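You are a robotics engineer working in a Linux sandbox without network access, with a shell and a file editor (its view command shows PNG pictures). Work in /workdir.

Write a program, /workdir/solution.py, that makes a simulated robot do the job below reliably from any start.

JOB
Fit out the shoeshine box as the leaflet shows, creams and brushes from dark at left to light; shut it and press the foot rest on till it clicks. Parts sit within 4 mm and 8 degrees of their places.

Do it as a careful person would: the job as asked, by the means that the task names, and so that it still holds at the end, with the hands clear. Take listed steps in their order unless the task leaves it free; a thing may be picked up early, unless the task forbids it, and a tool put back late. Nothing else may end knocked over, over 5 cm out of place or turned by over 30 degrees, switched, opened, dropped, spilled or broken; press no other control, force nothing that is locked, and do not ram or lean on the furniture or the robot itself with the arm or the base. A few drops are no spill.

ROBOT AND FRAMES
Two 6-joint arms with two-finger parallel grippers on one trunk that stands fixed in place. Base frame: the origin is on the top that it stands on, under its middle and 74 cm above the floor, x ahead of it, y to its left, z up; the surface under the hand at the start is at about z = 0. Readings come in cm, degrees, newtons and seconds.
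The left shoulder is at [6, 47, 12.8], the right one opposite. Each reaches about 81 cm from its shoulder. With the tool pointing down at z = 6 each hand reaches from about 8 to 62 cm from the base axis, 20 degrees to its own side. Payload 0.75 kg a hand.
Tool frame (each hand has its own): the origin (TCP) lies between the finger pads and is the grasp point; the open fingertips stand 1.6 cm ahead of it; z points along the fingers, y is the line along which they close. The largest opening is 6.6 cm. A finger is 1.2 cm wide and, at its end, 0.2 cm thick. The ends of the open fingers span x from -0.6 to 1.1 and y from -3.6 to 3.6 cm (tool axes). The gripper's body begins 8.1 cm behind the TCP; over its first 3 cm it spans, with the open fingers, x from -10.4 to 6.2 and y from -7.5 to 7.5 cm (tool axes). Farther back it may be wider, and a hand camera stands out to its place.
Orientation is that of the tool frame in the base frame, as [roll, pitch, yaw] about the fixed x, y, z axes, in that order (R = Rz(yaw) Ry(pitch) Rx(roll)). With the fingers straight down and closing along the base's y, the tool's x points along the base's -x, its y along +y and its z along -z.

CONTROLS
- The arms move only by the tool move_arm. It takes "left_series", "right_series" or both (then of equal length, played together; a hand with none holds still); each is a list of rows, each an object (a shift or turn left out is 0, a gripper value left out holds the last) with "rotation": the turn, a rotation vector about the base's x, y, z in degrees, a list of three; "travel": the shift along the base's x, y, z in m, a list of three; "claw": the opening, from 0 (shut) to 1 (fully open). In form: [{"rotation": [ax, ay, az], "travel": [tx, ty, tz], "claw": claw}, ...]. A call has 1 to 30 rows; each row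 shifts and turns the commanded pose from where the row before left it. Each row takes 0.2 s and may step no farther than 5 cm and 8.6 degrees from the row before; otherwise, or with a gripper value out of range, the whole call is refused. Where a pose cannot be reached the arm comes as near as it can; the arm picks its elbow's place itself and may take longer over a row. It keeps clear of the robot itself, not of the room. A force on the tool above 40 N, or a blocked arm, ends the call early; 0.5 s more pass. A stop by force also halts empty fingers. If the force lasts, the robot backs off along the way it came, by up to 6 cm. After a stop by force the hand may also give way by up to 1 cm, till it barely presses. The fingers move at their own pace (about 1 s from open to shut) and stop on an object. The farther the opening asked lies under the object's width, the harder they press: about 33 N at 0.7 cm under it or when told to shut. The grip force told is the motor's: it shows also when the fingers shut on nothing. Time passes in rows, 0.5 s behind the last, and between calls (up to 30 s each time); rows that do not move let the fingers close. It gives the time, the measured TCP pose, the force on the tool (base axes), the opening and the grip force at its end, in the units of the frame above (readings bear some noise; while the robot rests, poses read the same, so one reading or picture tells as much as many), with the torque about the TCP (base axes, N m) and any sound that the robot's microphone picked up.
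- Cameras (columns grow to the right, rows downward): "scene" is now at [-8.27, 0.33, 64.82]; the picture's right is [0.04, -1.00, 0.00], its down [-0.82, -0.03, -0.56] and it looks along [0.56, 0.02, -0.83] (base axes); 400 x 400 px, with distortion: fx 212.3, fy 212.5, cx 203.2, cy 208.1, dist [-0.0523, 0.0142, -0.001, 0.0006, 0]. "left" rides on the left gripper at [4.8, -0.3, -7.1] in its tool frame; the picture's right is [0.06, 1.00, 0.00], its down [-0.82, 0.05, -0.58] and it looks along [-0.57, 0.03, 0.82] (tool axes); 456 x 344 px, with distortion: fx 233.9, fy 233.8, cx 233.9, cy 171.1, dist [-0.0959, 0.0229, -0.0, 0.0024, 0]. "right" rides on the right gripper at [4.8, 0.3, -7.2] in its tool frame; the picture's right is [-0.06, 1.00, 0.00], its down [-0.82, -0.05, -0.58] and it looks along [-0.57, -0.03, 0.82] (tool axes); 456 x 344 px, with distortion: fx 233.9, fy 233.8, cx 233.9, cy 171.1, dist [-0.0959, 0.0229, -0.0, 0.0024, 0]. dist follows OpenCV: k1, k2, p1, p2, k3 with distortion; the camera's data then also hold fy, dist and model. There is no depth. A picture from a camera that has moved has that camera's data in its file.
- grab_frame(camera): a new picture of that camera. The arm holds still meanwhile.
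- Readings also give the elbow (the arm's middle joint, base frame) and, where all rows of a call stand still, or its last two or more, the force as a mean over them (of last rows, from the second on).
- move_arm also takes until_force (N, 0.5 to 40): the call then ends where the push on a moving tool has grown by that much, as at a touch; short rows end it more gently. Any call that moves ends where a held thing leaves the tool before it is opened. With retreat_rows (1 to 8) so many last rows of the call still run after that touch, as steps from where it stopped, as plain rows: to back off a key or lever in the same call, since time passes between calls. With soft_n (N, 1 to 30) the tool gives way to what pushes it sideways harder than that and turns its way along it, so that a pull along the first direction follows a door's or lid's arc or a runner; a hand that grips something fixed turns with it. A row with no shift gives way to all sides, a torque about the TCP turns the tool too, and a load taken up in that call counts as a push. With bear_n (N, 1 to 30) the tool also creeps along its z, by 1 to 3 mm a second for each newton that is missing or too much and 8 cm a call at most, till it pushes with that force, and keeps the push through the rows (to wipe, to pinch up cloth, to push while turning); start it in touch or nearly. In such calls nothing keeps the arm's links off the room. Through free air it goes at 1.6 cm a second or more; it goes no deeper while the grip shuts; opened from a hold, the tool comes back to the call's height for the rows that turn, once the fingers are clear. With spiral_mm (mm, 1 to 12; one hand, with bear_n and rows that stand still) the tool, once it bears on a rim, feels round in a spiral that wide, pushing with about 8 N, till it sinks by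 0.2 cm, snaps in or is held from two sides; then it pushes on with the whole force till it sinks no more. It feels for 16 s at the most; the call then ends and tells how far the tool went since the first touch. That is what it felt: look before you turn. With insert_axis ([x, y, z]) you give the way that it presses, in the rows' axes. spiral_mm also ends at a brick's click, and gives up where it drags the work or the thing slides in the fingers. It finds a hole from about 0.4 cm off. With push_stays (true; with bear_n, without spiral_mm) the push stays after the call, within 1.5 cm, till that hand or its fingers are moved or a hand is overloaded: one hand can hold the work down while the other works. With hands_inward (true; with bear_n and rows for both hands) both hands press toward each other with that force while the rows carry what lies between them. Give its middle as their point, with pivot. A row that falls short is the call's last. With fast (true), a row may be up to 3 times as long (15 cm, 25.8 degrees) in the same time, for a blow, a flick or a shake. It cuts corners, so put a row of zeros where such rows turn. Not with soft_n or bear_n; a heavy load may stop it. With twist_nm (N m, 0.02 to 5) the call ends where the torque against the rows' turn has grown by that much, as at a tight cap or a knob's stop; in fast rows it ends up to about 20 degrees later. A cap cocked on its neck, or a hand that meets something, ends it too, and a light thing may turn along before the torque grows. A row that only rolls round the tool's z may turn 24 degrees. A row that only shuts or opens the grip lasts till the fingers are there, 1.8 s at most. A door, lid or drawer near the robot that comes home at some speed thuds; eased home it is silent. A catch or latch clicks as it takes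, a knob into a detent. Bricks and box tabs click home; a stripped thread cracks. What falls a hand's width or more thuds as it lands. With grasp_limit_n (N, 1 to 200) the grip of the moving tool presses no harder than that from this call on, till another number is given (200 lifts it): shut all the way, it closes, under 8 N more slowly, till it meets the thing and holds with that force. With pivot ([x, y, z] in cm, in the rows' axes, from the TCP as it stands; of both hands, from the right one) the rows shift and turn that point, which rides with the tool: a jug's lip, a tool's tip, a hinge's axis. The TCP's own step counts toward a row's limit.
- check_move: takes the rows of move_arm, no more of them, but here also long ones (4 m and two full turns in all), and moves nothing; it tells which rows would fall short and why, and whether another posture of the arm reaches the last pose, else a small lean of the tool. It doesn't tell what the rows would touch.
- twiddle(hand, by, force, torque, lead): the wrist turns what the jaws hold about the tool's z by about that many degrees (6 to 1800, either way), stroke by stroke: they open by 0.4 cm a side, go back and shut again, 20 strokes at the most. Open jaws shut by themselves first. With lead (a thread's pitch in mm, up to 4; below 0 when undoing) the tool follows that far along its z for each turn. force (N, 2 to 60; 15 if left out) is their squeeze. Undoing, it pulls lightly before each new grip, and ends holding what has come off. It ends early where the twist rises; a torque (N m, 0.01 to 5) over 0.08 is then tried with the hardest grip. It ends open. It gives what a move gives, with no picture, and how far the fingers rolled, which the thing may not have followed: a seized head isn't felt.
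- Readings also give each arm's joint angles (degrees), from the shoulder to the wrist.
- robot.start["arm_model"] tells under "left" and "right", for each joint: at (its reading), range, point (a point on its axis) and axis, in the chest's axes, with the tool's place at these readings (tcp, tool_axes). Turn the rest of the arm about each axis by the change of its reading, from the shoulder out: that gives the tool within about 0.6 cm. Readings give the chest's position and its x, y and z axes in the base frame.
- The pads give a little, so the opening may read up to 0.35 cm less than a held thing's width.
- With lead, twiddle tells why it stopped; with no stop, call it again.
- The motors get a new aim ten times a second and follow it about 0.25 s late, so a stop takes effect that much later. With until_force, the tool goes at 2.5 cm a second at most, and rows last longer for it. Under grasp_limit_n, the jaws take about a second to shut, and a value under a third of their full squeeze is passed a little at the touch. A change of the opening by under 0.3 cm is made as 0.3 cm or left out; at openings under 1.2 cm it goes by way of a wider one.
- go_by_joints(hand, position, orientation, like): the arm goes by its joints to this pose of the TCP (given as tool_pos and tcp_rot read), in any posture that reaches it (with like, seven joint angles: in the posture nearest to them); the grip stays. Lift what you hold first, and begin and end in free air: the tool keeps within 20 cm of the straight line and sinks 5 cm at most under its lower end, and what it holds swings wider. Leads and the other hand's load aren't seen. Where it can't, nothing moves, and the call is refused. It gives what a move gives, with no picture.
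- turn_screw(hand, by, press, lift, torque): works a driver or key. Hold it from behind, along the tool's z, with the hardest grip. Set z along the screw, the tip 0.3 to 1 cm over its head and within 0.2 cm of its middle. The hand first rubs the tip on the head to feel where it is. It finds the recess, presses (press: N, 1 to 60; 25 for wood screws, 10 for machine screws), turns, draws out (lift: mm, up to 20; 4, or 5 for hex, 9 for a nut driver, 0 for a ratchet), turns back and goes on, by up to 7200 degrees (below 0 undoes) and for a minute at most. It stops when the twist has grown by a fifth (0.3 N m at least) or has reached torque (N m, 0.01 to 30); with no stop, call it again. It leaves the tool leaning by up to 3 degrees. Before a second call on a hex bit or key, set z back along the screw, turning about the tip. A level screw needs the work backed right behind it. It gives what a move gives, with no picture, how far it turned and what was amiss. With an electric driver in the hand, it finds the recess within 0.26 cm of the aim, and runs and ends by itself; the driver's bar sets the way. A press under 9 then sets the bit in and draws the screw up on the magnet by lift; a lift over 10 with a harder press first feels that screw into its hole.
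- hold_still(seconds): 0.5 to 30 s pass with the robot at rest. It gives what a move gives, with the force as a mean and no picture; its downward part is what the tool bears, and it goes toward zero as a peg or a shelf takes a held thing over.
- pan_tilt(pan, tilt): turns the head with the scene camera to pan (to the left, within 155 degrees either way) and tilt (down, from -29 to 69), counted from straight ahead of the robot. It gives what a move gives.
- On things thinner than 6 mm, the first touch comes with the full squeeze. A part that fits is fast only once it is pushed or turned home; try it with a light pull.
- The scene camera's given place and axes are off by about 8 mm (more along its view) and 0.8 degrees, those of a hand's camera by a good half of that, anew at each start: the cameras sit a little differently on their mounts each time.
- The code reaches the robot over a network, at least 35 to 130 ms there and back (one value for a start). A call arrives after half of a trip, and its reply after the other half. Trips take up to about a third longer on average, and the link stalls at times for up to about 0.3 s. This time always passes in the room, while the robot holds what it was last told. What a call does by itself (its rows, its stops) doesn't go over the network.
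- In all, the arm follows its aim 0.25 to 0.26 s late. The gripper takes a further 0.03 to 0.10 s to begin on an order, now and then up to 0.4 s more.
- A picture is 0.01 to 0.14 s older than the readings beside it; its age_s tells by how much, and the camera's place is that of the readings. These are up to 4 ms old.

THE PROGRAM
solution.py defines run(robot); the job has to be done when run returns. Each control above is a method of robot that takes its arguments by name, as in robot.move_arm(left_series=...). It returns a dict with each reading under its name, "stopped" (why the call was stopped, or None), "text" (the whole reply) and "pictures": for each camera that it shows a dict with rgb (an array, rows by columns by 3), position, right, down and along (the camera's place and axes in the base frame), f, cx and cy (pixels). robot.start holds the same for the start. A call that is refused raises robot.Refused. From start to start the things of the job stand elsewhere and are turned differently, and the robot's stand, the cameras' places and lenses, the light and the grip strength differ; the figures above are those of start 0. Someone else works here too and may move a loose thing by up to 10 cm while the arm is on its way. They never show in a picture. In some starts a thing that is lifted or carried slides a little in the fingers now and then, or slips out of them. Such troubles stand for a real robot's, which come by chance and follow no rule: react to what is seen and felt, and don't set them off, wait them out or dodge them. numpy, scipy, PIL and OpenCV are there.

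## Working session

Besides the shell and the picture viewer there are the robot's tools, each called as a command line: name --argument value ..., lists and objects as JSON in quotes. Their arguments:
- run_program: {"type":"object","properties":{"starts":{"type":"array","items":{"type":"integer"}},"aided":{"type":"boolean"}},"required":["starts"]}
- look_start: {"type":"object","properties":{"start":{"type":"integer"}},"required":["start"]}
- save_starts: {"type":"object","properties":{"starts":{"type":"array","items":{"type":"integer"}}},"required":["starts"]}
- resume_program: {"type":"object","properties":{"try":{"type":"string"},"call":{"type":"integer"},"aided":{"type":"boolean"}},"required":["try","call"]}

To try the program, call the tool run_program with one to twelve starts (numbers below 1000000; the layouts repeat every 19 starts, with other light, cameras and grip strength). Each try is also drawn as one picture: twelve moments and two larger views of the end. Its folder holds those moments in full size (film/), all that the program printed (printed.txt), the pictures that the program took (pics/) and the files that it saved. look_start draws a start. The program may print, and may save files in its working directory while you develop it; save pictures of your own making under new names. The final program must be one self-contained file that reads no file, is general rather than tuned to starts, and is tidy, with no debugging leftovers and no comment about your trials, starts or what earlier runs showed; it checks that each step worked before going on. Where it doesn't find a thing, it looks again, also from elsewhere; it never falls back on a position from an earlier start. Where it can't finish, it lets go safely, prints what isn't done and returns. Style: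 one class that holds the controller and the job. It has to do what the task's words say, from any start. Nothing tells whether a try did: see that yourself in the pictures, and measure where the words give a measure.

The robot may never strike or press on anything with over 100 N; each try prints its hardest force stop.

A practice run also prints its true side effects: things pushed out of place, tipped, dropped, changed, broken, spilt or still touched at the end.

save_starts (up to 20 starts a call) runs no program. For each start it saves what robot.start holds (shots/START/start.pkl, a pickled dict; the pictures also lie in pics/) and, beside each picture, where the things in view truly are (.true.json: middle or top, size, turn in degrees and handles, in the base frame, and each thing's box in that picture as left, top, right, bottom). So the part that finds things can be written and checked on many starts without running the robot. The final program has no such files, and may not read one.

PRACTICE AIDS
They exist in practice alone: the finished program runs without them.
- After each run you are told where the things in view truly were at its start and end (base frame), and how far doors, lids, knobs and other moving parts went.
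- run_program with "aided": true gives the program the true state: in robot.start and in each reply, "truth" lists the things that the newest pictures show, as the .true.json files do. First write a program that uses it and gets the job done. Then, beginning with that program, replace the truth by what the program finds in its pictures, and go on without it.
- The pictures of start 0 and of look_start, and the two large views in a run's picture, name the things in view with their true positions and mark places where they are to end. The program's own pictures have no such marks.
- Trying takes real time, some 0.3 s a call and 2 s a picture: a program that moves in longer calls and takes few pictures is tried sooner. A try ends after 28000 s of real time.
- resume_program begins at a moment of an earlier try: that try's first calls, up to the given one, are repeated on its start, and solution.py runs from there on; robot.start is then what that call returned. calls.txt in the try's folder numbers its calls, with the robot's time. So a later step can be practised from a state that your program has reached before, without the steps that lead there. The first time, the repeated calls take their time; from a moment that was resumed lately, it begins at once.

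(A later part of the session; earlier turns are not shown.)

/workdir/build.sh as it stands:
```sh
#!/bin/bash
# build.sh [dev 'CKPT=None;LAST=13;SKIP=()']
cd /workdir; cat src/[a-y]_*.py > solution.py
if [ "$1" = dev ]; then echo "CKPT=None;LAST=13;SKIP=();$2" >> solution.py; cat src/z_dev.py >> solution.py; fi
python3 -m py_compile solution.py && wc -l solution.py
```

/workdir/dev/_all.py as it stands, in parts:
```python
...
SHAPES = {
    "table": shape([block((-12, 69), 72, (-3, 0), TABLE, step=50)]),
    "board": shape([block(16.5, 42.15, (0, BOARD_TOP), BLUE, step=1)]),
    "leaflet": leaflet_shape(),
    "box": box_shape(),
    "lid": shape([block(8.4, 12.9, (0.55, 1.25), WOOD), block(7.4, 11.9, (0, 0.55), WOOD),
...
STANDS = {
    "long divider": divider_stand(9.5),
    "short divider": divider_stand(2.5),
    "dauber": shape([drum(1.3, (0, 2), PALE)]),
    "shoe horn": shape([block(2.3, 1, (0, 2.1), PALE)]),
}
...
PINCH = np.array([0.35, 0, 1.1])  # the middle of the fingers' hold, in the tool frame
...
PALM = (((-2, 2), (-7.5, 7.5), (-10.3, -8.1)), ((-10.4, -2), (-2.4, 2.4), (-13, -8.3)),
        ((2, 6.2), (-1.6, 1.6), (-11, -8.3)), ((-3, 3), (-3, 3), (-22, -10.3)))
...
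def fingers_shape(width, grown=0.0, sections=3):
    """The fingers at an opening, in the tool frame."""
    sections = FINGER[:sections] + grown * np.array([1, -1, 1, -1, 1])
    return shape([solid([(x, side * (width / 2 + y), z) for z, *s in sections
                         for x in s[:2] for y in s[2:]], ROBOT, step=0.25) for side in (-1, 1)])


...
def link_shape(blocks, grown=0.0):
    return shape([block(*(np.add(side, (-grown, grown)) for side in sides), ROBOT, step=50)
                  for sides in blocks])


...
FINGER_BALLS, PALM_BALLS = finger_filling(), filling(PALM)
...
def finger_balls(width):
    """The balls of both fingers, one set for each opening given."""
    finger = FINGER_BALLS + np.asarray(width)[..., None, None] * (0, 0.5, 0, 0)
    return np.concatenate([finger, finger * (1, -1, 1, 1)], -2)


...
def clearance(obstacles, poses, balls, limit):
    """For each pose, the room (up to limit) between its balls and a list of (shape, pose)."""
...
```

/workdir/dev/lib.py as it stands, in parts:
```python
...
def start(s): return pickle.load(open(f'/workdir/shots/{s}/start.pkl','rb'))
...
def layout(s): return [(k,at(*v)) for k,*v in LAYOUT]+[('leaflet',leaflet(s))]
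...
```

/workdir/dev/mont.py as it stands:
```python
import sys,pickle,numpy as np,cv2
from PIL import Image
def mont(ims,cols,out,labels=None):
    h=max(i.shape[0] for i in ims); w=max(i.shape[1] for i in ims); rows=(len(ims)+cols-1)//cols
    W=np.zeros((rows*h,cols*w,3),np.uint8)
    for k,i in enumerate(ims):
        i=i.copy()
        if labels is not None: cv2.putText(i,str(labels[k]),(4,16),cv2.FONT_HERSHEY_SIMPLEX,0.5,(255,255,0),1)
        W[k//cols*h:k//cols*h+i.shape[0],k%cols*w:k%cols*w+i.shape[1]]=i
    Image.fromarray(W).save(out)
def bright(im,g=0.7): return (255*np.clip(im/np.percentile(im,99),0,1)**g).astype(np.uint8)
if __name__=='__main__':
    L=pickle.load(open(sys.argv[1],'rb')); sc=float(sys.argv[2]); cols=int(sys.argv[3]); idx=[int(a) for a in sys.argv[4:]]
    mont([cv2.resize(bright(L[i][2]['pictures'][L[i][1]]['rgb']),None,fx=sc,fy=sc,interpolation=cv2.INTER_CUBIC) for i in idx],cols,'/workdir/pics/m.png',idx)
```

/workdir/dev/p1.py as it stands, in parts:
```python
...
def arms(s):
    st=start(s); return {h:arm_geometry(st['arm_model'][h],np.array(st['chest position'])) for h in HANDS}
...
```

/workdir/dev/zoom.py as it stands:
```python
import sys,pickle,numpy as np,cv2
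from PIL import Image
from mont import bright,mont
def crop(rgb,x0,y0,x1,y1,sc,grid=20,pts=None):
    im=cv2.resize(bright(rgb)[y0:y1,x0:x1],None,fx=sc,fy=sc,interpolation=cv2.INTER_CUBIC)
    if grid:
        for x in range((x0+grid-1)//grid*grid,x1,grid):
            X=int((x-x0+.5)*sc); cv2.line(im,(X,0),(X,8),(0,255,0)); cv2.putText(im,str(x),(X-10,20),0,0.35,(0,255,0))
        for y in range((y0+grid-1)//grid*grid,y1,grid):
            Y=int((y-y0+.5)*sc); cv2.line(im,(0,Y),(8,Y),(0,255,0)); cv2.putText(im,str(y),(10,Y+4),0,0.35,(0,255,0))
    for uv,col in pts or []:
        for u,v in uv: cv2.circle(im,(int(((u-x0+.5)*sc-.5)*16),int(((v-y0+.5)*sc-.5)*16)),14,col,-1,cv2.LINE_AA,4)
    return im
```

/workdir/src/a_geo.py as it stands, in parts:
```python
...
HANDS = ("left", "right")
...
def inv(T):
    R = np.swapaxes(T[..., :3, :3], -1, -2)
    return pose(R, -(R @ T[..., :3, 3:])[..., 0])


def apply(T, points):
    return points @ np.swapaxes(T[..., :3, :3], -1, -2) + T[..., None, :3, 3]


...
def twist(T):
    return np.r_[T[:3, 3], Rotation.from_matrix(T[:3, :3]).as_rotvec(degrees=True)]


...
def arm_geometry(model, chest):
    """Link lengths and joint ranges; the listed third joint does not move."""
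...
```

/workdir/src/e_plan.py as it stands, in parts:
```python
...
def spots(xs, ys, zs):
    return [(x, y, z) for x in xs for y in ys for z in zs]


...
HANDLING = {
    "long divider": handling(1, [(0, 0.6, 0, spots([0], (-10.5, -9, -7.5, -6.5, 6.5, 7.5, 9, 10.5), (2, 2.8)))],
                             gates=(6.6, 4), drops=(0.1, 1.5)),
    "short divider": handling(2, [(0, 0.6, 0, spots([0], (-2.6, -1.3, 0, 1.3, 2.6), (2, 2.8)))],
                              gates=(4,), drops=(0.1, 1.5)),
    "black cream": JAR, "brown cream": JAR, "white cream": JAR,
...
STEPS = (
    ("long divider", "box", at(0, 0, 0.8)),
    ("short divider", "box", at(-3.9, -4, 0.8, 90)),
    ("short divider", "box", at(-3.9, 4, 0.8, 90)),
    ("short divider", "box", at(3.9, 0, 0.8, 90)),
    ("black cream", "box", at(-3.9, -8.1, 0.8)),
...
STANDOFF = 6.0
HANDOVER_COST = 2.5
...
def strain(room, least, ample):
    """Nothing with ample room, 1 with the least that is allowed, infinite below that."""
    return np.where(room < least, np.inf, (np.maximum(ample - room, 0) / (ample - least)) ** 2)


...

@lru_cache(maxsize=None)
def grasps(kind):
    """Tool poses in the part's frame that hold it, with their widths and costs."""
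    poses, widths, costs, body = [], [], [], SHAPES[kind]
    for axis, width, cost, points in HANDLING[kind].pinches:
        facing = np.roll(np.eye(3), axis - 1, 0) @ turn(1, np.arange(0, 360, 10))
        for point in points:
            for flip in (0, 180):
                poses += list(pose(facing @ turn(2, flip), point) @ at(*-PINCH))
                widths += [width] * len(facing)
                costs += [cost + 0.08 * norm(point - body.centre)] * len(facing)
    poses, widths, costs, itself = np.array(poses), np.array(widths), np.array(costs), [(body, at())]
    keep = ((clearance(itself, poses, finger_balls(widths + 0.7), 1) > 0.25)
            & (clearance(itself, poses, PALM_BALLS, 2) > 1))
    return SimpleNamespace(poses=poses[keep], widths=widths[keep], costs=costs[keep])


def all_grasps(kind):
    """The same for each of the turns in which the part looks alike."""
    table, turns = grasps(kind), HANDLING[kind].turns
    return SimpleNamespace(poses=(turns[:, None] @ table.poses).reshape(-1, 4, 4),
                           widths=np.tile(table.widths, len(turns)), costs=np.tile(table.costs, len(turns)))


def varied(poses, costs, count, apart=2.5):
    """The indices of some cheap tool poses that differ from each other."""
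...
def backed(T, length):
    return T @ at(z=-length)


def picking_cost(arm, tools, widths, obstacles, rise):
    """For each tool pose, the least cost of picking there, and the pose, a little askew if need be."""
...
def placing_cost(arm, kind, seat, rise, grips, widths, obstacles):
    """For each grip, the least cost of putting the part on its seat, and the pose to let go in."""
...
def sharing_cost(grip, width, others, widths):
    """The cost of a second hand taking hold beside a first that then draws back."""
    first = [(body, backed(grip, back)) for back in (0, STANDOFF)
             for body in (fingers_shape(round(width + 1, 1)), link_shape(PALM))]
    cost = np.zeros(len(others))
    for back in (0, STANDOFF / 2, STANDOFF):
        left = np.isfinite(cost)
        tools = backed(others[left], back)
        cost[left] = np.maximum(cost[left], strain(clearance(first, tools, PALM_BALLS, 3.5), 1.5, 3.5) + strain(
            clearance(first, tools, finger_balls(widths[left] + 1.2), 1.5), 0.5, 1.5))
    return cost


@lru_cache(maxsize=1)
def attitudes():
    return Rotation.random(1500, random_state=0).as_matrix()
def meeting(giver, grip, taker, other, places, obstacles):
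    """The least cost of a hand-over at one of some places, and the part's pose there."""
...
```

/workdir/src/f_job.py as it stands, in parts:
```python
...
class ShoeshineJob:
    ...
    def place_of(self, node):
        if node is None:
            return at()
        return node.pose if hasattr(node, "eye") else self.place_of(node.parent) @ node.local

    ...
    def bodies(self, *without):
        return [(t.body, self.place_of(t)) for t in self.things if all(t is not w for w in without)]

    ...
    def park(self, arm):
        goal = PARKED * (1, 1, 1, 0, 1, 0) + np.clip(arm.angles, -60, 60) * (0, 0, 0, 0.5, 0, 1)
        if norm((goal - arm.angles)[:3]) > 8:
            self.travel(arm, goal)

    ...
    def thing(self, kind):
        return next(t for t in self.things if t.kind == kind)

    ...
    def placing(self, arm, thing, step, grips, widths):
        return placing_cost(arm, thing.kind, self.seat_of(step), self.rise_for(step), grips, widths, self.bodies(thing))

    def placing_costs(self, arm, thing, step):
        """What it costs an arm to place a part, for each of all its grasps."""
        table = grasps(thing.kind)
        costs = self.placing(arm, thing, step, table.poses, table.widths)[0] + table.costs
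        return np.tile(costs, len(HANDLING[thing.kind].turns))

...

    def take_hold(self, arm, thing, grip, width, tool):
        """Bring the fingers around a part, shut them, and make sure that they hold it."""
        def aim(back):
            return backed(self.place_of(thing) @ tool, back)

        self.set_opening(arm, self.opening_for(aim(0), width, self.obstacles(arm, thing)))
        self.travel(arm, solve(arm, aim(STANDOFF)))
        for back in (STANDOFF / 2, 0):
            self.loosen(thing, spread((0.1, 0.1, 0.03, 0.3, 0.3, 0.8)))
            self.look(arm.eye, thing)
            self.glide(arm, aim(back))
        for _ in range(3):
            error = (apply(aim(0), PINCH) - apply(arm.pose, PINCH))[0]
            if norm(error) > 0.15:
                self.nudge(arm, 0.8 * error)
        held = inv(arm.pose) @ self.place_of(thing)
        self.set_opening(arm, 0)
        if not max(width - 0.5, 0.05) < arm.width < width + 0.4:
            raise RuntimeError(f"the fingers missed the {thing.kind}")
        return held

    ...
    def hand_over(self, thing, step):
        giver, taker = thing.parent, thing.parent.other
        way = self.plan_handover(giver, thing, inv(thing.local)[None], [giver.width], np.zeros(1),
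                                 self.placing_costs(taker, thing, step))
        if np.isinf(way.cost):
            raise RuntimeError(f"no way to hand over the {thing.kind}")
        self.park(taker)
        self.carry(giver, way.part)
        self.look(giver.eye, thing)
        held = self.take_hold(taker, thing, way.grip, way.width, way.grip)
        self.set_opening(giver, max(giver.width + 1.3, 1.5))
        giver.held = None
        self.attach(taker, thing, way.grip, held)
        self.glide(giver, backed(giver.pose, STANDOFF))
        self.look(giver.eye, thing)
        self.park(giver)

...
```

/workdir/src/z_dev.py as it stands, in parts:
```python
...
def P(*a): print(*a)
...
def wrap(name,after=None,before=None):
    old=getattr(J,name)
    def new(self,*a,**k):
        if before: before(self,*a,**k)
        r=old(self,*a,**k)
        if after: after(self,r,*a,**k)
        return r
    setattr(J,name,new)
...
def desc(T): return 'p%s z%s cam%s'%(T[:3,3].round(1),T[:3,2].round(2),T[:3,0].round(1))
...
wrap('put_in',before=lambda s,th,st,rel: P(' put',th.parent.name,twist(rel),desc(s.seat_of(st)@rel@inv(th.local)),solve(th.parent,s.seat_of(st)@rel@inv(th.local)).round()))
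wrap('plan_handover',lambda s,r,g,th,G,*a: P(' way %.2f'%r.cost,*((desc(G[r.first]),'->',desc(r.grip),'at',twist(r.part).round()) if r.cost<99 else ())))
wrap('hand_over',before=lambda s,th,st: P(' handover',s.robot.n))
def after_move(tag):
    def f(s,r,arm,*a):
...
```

```bash
cd /workdir/dev; cat > p3.py <<'E'
from lib import *
st=start(0); A={h:arm_geometry(st['arm_model'][h],np.array(st['chest position'])) for h in HANDS}
Lo=[list(t) for t in layout(0)]; stands=[(STANDS[k],T) for k,T in Lo if k in STANDS]; box=Lo[2][1]; Lo[4][1]=box@STEPS[0][2]
th=Lo[5]; kind=th[0]; obs=[(SHAPES[t[0]],t[1]) for t in Lo if t is not th]+stands
G=all_grasps(kind); g=grasps(kind)
pk,_=picking_cost(A['left'],th[1]@G.poses,G.widths,obs,3.2); pl=np.tile(placing_cost(A['right'],kind,box@STEPS[1][2],8.8,g.poses,g.widths,obs)[0],2)
def d(T): return 'p%s lean %4.0f cam%s'%(apply(T,PINCH)[0,1:].round(1),np.degrees(np.arctan2(T[1,2],-T[2,2])),T[1:3,0].round(1))
F=varied(G.poses,pk,200); S=varied(G.poses,pl,200); print(len(F),len(S))
R=[]
for i in F:
    first=[(b,G.poses[i]) for b in (fingers_shape(1.6),link_shape(PALM))]
    f=clearance(first,G.poses[S],finger_balls(1.8),5); p=clearance(first,G.poses[S],PALM_BALLS,5); c=sharing_cost(G.poses[i],.6,G.poses[S],G.widths[S])
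    for k,a,b,cc in zip(S,f,p,c): R.append((-min(a,b/2),i,k,a,b,cc))
for r in sorted(R)[:10]: print(d(G.poses[r[1]]),'%.1f'%pk[r[1]],'|',d(G.poses[r[2]]),'%.1f'%pl[r[2]],np.array(r[3:]))
print(sorted({round(np.degrees(np.arctan2(T[1,2],-T[2,2]))) for T in G.poses[np.isfinite(pk)]}),sorted({round(np.degrees(np.arctan2(T[1,2],-T[2,2]))) for T in G.poses[np.isfinite(pl)]}))
E
python3 p3.py
```

```text
24 13
p[-2.6  2. ] lean   30 cam[-0.9 -0.5] 2.0 | p[-1.3  2.8] lean  -30 cam[-0.9  0.5] 0.4 [ 0.11 -1.47   inf]
p[-2.6  2.8] lean  -10 cam[ 1.  -0.2] 0.0 | p[-1.3  2.8] lean  -30 cam[-0.9  0.5] 0.4 [-0.3  -2.04   inf]
p[-2.6  2.8] lean   10 cam[1.  0.2] 0.0 | p[0.  2.8] lean  -30 cam[ 0.9 -0.5] 0.5 [ 1.33 -2.04   inf]
p[-1.3  2. ] lean   30 cam[-0.9 -0.5] 0.9 | p[-1.3  2.8] lean  -30 cam[-0.9  0.5] 0.4 [-0.63 -2.12   inf]
p[-1.3  2.8] lean   10 cam[1.  0.2] 0.0 | p[0.  2.8] lean  -10 cam[-1.   0.2] 0.0 [-0.25 -2.17   inf]
p[-1.3  2.8] lean   10 cam[1.  0.2] 0.0 | p[-1.3  2.8] lean  -30 cam[-0.9  0.5] 0.4 [-0.71 -2.52   inf]
p[-2.6  2.8] lean   10 cam[1.  0.2] 0.0 | p[-1.3  2.8] lean  -30 cam[-0.9  0.5] 0.4 [-0.02 -2.66   inf]
p[-2.6  2. ] lean   30 cam[-0.9 -0.5] 2.0 | p[0.  2.8] lean  -10 cam[-1.   0.2] 0.0 [ 1.43 -2.67   inf]
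p[0. 2.] lean   30 cam[-0.9 -0.5] 0.7 | p[-1.3  2.8] lean  -30 cam[-0.9  0.5] 0.4 [-1.2  -2.77   inf]
p[-2.6  2.8] lean   10 cam[1.  0.2] 0.0 | p[-1.3  2. ] lean  -10 cam[-1.   0.2] 0.0 [-0.23 -2.83   inf]
[-40, -30, -20, -10, 0, 10, 20, 30, 40] [-40, -30, -20, -10, 0, 10, 20, 30, 40]
```

```bash
cd /workdir; python3 - <<'E'
s=open('src/f_job.py').read()
a=s.index('    def placing_costs'); b=s.index('    def take_hold')
s=s[:a]+'''    def way_costs(self, thing, step, starts):
        """For each arm and grasp: the cost of starting with it and getting the part to its seat."""
        table = grasps(thing.kind)
        latest = [self.placing(arm, thing, step, table.poses, table.widths)[0] + table.costs for arm in self.arms]
        totals = starts + np.tile(latest, len(HANDLING[thing.kind].turns))
        for passes in range(1, 4):
            if totals.min() < starts.min() + passes * HANDOVER_COST + 0.5:
                break
            latest = [relay_cost(thing.kind, costs) for costs in latest[::-1]]
            totals = np.minimum(totals, starts + np.tile(latest, len(HANDLING[thing.kind].turns)))
        if np.isinf(totals.min()):
            raise RuntimeError(f"no way to get the {thing.kind} to its place")
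        return totals

    def plan_pick(self, thing, step):
        """The arm and the grasp with which a part gets to its seat most easily."""
        table, T = all_grasps(thing.kind), self.place_of(thing)
        costs, tools = zip(*(picking_cost(arm, T @ table.poses, table.widths, self.bodies(thing), 3.2)
                             for arm in self.arms))
        totals = self.way_costs(thing, step, np.array(costs))
        side, k = np.unravel_index(totals.argmin(), totals.shape)
        return SimpleNamespace(cost=totals.min(), arm=self.arms[side], grip=table.poses[k], width=table.widths[k],
                               tool=inv(T) @ tools[side][k])

    def plan_handover(self, thing, step):
        """Where the other hand takes over the held part, and with which grasp."""
        table, giver, grip = all_grasps(thing.kind), thing.parent, inv(thing.local)
        sharing = sharing_cost(grip, giver.width, table.poses, table.widths)
        costs = self.way_costs(thing, step, np.array([sharing + (np.inf if arm is giver else 0)
                                                      for arm in self.arms])).min(0)
        places = apply(self.place_of(self.thing("box")), np.array(spots((-6, 1), (-8, 0, 8), (17, 22))))
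        best = SimpleNamespace(cost=np.inf)
        for k in varied(table.poses, costs, 20):
            if costs[k] + 0.7 < best.cost:
                extra, part = meeting(giver, grip, giver.other, table.poses[k], places, self.bodies(thing))
                if costs[k] + extra < best.cost:
                    best = SimpleNamespace(cost=costs[k] + extra, part=part, grip=table.poses[k], width=table.widths[k])
        if np.isinf(best.cost):
            raise RuntimeError(f"no way to hand over the {thing.kind}")
        return best

'''+s[b:]
a=s.index("        way = self.plan_handover(giver"); b=s.index("        self.park(taker)")
s=s[:a]+"        way = self.plan_handover(thing, step)\n"+s[b:]
s=s.replace("""        for _ in range(3):
            arm = thing.parent""","""        for _ in range(6):
            arm = thing.parent""")
open('src/f_job.py','w').write(s)
s=open('src/e_plan.py').read()
s=s.replace('''@lru_cache(maxsize=1)
def attitudes''','''@lru_cache(maxsize=None)
def sharing_row(kind, k):
    """For each grasp of a kind, the cost of sharing the part with grasp k."""
    table, every = grasps(kind), all_grasps(kind)
    costs = sharing_cost(table.poses[k], table.widths[k], every.poses, every.widths)
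    return costs.reshape(-1, len(table.poses)).min(0)


def relay_cost(kind, onward):
    """For each grasp, the cost of handing over to another hand whose grasps cost this much."""
    table = grasps(kind)
    rows = [onward[k] + sharing_row(kind, k) for k in varied(table.poses, onward, 12, 4)]
    return HANDOVER_COST + table.costs + np.min(rows + [np.full(len(onward), np.inf)], 0)


@lru_cache(maxsize=1)
def attitudes''')
s=s.replace('''    for back in (0, STANDOFF / 2, STANDOFF):
        left = np.isfinite(cost)
        tools = backed(others[left], back)
        cost[left] = np.maximum(cost[left], strain(clearance(first, tools, PALM_BALLS, 3.5), 1.5, 3.5) + strain(
            clearance(first, tools, finger_balls(widths[left] + 1.2), 1.5), 0.5, 1.5))
    return cost''','''    for back in (0, STANDOFF):
        left = np.isfinite(cost)
        cost[left] += strain(clearance(first, backed(others[left], back), PALM_BALLS, 3.5), 1.5, 3.5)
        left = np.isfinite(cost)
        cost[left] += strain(clearance(first, backed(others[left], back), finger_balls(widths[left] + 1.2), 1.5), 0.5, 1.5)
    return cost''')
s=s.replace("def all_grasps(kind):","@lru_cache(maxsize=None)\ndef all_grasps(kind):")
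open('src/e_plan.py','w').write(s)
s=open('src/z_dev.py').read()
s=s.replace("lambda s,r,g,th,G,*a: P(' way %.2f'%r.cost,*((desc(G[r.first]),'->',desc(r.grip),'at',twist(r.part).round()) if r.cost<99 else ())))","lambda s,r,th,st: P(' way %.2f'%r.cost,desc(inv(th.local)),'->',desc(r.grip),'at',twist(r.part).round()))")
s=s.replace("wrap('hand_over',before=lambda s,th,st: P(' handover',s.robot.n))\n","")
open('src/z_dev.py','w').write(s)
E
./build.sh dev; time python3 dev/dry.py 0
```

```text
1407 solution.py
START 0
STEP 0 long divider call 10 clock 25 cpu 1
 plan right 5.07 p[ 62.9 -10.8   4.6] z[ 0.08  0.86 -0.5 ] cam[-0.  -0.5 -0.9] [ 19.  63.  41.  63.  63. -90.]
 way 0.86 p[-0.  -9.8  3.7] z[ 0.    0.87 -0.5 ] cam[-0.  -0.5 -0.9] -> p[0.  6.5 3.2] z[ 0.   -0.34 -0.94] cam[ 0.   0.9 -0.3] at [41. -7. 15.  4. -9.  7.]
 put left [0.  0.  0.1 0.  0.  0. ] p[47.  6.  5.] z[ 0.   -0.34 -0.94] cam[-0.   0.9 -0.3] [-40.  41.  63. -17.  63.  56.]
STEP 1 short divider call 41 clock 73 cpu 2
 plan left 7.95 p[39.  21.   4.1] z[ 0.34 -0.   -0.94] cam[-0.9  0.  -0.3] [-45.  13. 113.  22.  41. -60.]
 way 5.80 p[-0.   0.   3.2] z[ 0.   -0.34 -0.94] cam[ 0.   0.9 -0.3] -> p[ 0.  -3.7  1.6] z[0. 1. 0.] cam[0. 0. 1.] at [ 42.  -7.  15. -12. -18.  -9.]
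 way 3.11 p[ 0.  -3.7  1.7] z[0. 1. 0.] cam[ 0. -0.  1.] -> p[0.  3.7 2.2] z[ 0.   -0.98  0.17] cam[ 0.  -0.2 -1. ] at [ 42.  -8.  16.   7. -24. -12.]
 way 0.36 p[0.  3.7 2.2] z[-0.   -0.98  0.17] cam[-0.  -0.2 -1. ] -> p[0.  0.2 3.1] z[ 0.    0.17 -0.98] cam[-0.  -1.  -0.2] at [ 49. -10.  15.   4.  -9.   7.]
 put right [  0.    0.    0.1   0.    0.  180. ] p[43.3 -4.5  4.9] z[ 0.17 -0.   -0.98] cam[-1.   0.  -0.2] [52. 43. 58. -8. 72. 54.]
STEP 2 short divider call 85 clock 167 cpu 6
 plan left 0.05 p[39.2 26.   4. ] z[ 0.17 -0.   -0.98] cam[-1.   0.  -0.2] [-35.  12. 114.   8.  47. -40.]
 put left [0.  0.  0.1 0.  0.  0. ] p[43.3  3.5  4.9] z[ 0.17 -0.   -0.98] cam[-1.   0.  -0.2] [-52.  45.  55.   8.  74. -54.]
STEP 3 short divider call 103 clock 201 cpu 7
 plan left 3.88 p[35.5 31.   4.5] z[ 0.5  -0.   -0.87] cam[0.9 0.  0.5] [-39.  -3. 139.  44.  27. 105.]
 way 1.16 p[-0.   3.5  3.6] z[-0.   -0.5  -0.87] cam[ 0.  -0.9  0.5] -> p[-0.  -1.7  3.9] z[ 0.    0.64 -0.77] cam[-0.  -0.8 -0.6] at [42. -1. 14.  4. -9.  7.]
 put right [  0.    0.    1.5   0.    0.  180. ] p[49.2 -0.5  7.1] z[ 0.64 -0.   -0.77] cam[-0.8  0.  -0.6] [ 57.  48.  54. -39.  60.  71.]
STEP 4 black cream call 133 clock 277 cpu 8
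 plan left 8.68 p[49.  30.5  4.5] z[ 0.   -0.34 -0.94] cam[ 0.   0.9 -0.3] [-13.  24.  95. -23.  59.  89.]
 way 6.69 p[-0.   0.   3.6] z[-0.   -0.34 -0.94] cam[-0.   0.9 -0.3] -> p[ 0.3 -0.2  1.3] z[-0.  0.  1.] cam[-0.9  0.5 -0. ] at [  48.    5.   18.  -28. -111. -121.]
 way 4.11 p[ 0.3 -0.2  1.3] z[ 0. -0.  1.] cam[-0.9  0.5  0. ] -> p[0.6 1.  2.2] z[-0.49 -0.85 -0.17] cam[-0.1 -0.2  1. ] at [ 48. -10.  18. -15. 105.  92.]
 way 1.23 p[0.6 1.  2.2] z[-0.49 -0.85 -0.17] cam[-0.1 -0.2  1. ] -> p[ 0.3 -0.2  5.4] z[ 0. -0. -1.] cam[-0.9  0.5 -0. ] at [41. -9. 14.  4. -9.  7.]
 put right [  0.    0.    0.5   0.    0.  -15. ] p[43.3 -8.8  7.6] z[-0.  0. -1.] cam[-0.7  0.7  0. ] [46. 40. 59.  0. 81. 91.]
STEP 5 brown cream call 180 clock 387 cpu 16
 plan left 0.69 p[49.1 38.9  6.3] z[-0.17 -0.62 -0.77] cam[ 0.2  0.7 -0.6] [  5.  30.  88. -38.  80. 123.]
 put left [  0.    0.    0.1   0.    0.  -15. ] p[43.3 -0.1  7.2] z[-0.32 -0.56 -0.77] cam[ 0.4  0.7 -0.6] [-39.  51.  48. -41.  77.  89.]
STEP 6 white cream call 197 clock 425 cpu 17
 plan left 0.91 p[49.  22.8  6.3] z[ 0. -0. -1.] cam[ 0. -1.  0.] [ -29.   31.   76.   -0.   72. -119.]
 put left [  0.    0.    0.5   0.    0.  -45. ] p[43.3  7.8  7.6] z[ 0.  0. -1.] cam[-0.7 -0.7 -0. ] [-46.  41.  56.   0.  83. -91.]
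STEP 7 black brush call 214 clock 460 cpu 18
 plan left 4.70 p[63.2 39.8  4. ] z[-0.   -0.77 -0.64] cam[-0.  -0.6  0.8] [  8.  58.  45. -49.  88. -75.]
 way 1.83 p[0.  2.3 3.1] z[-0.   -0.77 -0.64] cam[-0.  -0.6  0.8] -> p[ 0.  -2.9  3.7] z[ 0.    0.17 -0.98] cam[0.  1.  0.2] at [41. -8. 15.  4. -9.  7.]
 put right [ 0.    0.    0.71  0.   -6.    0.  ] p[50.5 -9.6  6.1] z[ 0.1   0.17 -0.98] cam[-0.   1.   0.2] [ 39.  43.  57.   4.  69. 127.]
STEP 8 cream brush call 240 clock 511 cpu 20
 plan left 1.37 p[56.  39.2  4.6] z[ 0.   -0.17 -0.98] cam[ 0.  -1.   0.2] [ -5.  34.  75. -11.  70. -91.]
 put left [ 0.    0.    0.71  0.   -6.    0.  ] p[50.5  7.4  6.1] z[ 0.1  -0.17 -0.98] cam[-0.  -1.   0.2] [ -40.   47.   50.   -4.   73. -129.]
STEP 9 lid call 257 clock 546 cpu 22
 plan right 0.00 p[ 49.6 -29.8   4.5] z[ 0.5  -0.   -0.87] cam[ 0.9 -0.   0.5] [  27.   16.  111.  -29.   28. -130.]
 put right [  0.   0.   0.   0.   0. 180.] p[47.  -1.4 11.3] z[ 0.    0.5  -0.87] cam[0.  0.9 0.5] [ 41.  42.  53.  24.  66. 125.]
STEP 10 foot rest call 277 clock 591 cpu 22
 plan left 6.94 p[63.3 26.1  3.3] z[ 0.   -0.87 -0.5 ] cam[ 0.   0.5 -0.9] [ -4.  60.  49. -62.  78. 104.]
 way 3.98 p[-0.   3.   2.4] z[ 0.   -0.87 -0.5 ] cam[-0.   0.5 -0.9] -> p[-0.  -3.5  0.3] z[0.   0.5  0.87] cam[ 0.   0.9 -0.5] at [ 48.  -1.  22. -35.  -5.   1.]
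 way 1.17 p[-0.  -3.5  0.3] z[0.   0.5  0.87] cam[ 0.   0.9 -0.5] -> p[-0.   1.   2.6] z[ 0.    0.64 -0.77] cam[ 0.  -0.8 -0.6] at [ 41.   7.  16. -70.  -9.  19.]
 put left [0.  0.  0.3 0.  0.  0. ] p[47.  -1.5 15.1] z[-0.   -0.64 -0.77] cam[-0.   0.8 -0.6] [-41.  41.  50. -33.  63.  58.]
STEP 11 dauber call 314 clock 674 cpu 24
 plan left 0.22 p[56.5 21.6  8.8] z[ 0.   -0.77 -0.64] cam[ 0.   0.6 -0.8] [-11.  39.  72. -54.  68. 100.]
 put left [0.  0.  0.1 0.  0.  0. ] p[43.8 15.   9.4] z[ 0.   -0.77 -0.64] cam[ 0.   0.6 -0.8] [-24.  21. 103. -62.  52. 105.]
STEP 12 dauber call 332 clock 712 cpu 24
 plan left 0.22 p[56.5 28.   8.3] z[ 0.   -0.98 -0.17] cam[ 0.   0.2 -1. ] [  1.  47.  78. -81.  85. 125.]
 put left [0.  0.  0.1 0.  0.  0. ] p[50.2 15.4  8.9] z[-0.   -0.98 -0.17] cam[-0.   0.2 -1. ] [-15.  39.  93. -93.  72. 131.]
STEP 13 shoe horn call 350 clock 747 cpu 25
 plan left 3.90 p[39.9 39.   5.2] z[-0.5   0.   -0.87] cam[-0.9  0.   0.5] [-10.  26.  94.  -5.  90.  -9.]
 way 1.34 p[ 0.9 -0.   4.3] z[-0.5  -0.   -0.87] cam[-0.9  0.   0.5] -> p[-0.9  0.   9.9] z[ 0.94  0.   -0.34] cam[-0.3  0.  -0.9] at [ 44.   7.  16. -16. -16.  84.]
 put right [0.  0.  0.1 0.  0.  0. ] p[ 46.1 -15.4  11.4] z[ 0.94  0.   -0.34] cam[-0.3 -0.  -0.9] [ 56.  21. 112. -98.  52. 130.]
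real	0m26.056s
user	0m25.427s
sys	0m1.013s
```

```bash
cd /workdir; ./build.sh dev 'LAST=2'
```

```text
1407 solution.py
```

run_program --starts '[0]' --aided true

```text
start 0: the program ran to its end; ended at 381 s after 336 calls; force stops 0; side effects: none; picture: runs/012_start0/film.png
truly, at the start (base frame, cm): long divider middle [63.0, -1.0, 2.9], turned 90.0 degrees; short divider middle [39.0, 21.0, 2.9], turned 90.0 degrees; short divider middle [39.0, 26.0, 2.9], turned 90.0 degrees; short divider middle [39.0, 31.0, 2.9], turned 90.0 degrees; black shoe cream middle [49.0, 30.5, 3.5], turned 90.0 degrees; brown shoe cream middle [49.0, 38.5, 3.5], turned 90.0 degrees; white shoe cream middle [49.0, 22.5, 3.5], turned 90.0 degrees; black shine brush middle [63.2, 37.5, 2.6], turned 90.0 degrees; cream shine brush middle [56.0, 37.5, 2.6], turned 90.0 degrees; round dauber middle [56.5, 21.0, 5.5], turned 90.0 degrees; round dauber middle [56.5, 27.0, 5.5], turned 90.0 degrees; shoe horn middle [39.0, 39.0, 6.2], turned 90.0 degrees; shoeshine lid middle [50.5, -29.8, 3.7], turned 180.0 degrees; foot rest middle [63.3, 23.1, 2.3], turned 90.0 degrees; shoeshine box leaflet middle [19.7, 5.7, 13.3], turned 84.0 degrees; shoeshine box middle [47.0, -0.2, 4.6], turned 90.0 degrees
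truly, at the end (base frame, cm): long divider middle [47.0, -0.6, 3.7], turned 90.0 degrees; short divider middle [43.0, -4.5, 7.3], turned -90.0 degrees; short divider middle [43.1, 3.4, 3.7], turned 90.0 degrees; short divider middle [39.0, 31.0, 2.9], turned 90.0 degrees; black shoe cream middle [49.0, 30.5, 3.5], turned 90.0 degrees; brown shoe cream middle [49.0, 38.5, 3.5], turned 90.0 degrees; white shoe cream middle [49.0, 22.5, 3.5], turned 90.0 degrees; black shine brush middle [63.2, 37.5, 2.6], turned 90.0 degrees; cream shine brush middle [56.0, 37.5, 2.6], turned 90.0 degrees; round dauber middle [56.5, 21.0, 5.5], turned 90.0 degrees; round dauber middle [56.5, 27.0, 5.5], turned 90.0 degrees; shoe horn middle [39.0, 39.0, 6.2], turned 90.0 degrees; shoeshine lid middle [50.5, -29.8, 3.7], turned 180.0 degrees; foot rest middle [63.3, 23.1, 2.3], turned 90.0 degrees; shoeshine box middle [46.9, -0.2, 4.6], turned 90.0 degrees; blue work board middle [50.5, 4.0, 1.6], turned 90.0 degrees
divider q0.48 n42 u3 | [ 0.15  0.08  5.01  0.12 -0.05 -0.26]
  look 307 left box q0.47 n171 u2 | short divider q0.53 n23 u0 | [ 0.14  0.08  5.01  0.15 -0.14 -0.26]
    nudge 308 [ 0.09  0.08  4.66  0.17 -0.31 -0.29] F [-1.4, 1.7, 0.2] 0.49
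    nudge 309 [ 0.15  0.07  4.28  0.47 -0.61 -0.24] F [-3.7, 4.9, -0.7] 0.49
    nudge 310 [ 0.05  0.02  4.29  0.37 -0.61 -0.24] F [-4.4, 6.3, -1.0] 0.49
    nudge 311 [-0.03 -0.03  4.31  0.37 -0.61 -0.22] F [-4.8, 6.2, -0.9] 0.49
    nudge 312 [-0.21 -0.2   4.28 -0.23 -0.11 -0.14] F [-0.8, 0.9, 12.3] 0.49
  look 313 right box q0.54 n344 u1 | short divider q0.53 n43 u4 | [-0.21 -0.19  4.18 -0.36 -0.33 -0.23]
  look 314 left box q0.43 n145 u3 | short divider q0.50 n26 u0 | [-0.19 -0.17  4.16 -0.46 -0.27 -0.17]
    glide 315 [-0.2   0.07  6.22  0.33 -0.27 -0.06] F [-0.9, 0.6, -2.1] 0.49
  look 316 right box q0.54 n370 u1 | short divider q0.73 n48 u5 | [-0.19  0.06  6.14  0.33 -0.48 -0.09]
  look 317 left box q0.55 n211 u1 | short divider q0.54 n31 u0 | [-0.25  0.01  6.15  0.29 -0.19 -0.05]
    glide 318 [ 0.05 -0.03  5.57 -0.03 -0.23 -0.15] F [4.6, -7.6, 0.8] 0.49
    glide 319 [ 0.06 -0.04  5.2  -0.23 -0.13 -0.11] F [5.1, -6.2, 0.0] 0.49
    nudge 320 [ 0.07 -0.01  4.88 -0.14 -0.01  0.34] F [5.9, -6.5, 0.9] 0.49
  look 321 right box q0.54 n351 u1 | short divider q0.70 n46 u1 | [ 0.08 -0.01  4.84 -0.16 -0.14  0.34]
  look 322 left box q0.45 n169 u0 | short divider q0.56 n28 u0 | [ 0.09 -0.02  4.84 -0.09 -0.11  0.33]
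    nudge 323 [ 0.07  0.09  4.59 -0.11 -0.19  0.35] F [7.7, -7.4, 0.3] 0.49
    nudge 324 [ 0.08  0.09  4.6  -0.21 -0.1   0.32] F [2.0, -0.4, -2.8] 0.49
    nudge 325 [ 0.1   0.09  4.62 -0.21 -0.1   0.32] F [-0.4, 2.9, -3.7] 0.49
    nudge 326 [ 0.04  0.05  4.81 -0.31  0.    0.42] F [-3.7, 3.6, -2.1] 0.49
    nudge 327 [-0.02  0.01  4.83 -0.41  0.2   0.38] F [-0.1, 0.1, -0.4] 0.49
    nudge 328 [-0.41 -0.25  4.19 -1.2   1.27  0.09] F [3.1, -2.3, 10.2] 0.49
  look 329 right box q0.54 n343 u1 | short divider q0.66 n43 u1 | [-0.4  -0.23  4.16 -0.55  1.05 -0.08]
  look 330 left box q0.44 n153 u2 | short divider q0.50 n25 u1 | [-0.39 -0.23  4.14 -0.34  1.27 -0.05]
    glide 331 [ 0.14  0.09  6.13  0.16 -0.01  0.45] F [0.7, 0.1, -2.9] 0.49
    nudge 332 [-0.13 -0.07  2.52 -1.39  1.55 -0.68] F [0.3, 1.9, 3.0] 0.49
  look 335 right box q0.56 n399 u1 | short divider q0.61 n36 u0 | [ 0.   -0.    0.07  0.21 -0.11 -0.16]
  look 336 left box q0.68 n263 u0 | short divider q0.79 n29 u0 | [-0.01 -0.    0.09  0.16 -0.2  -0.26]
```

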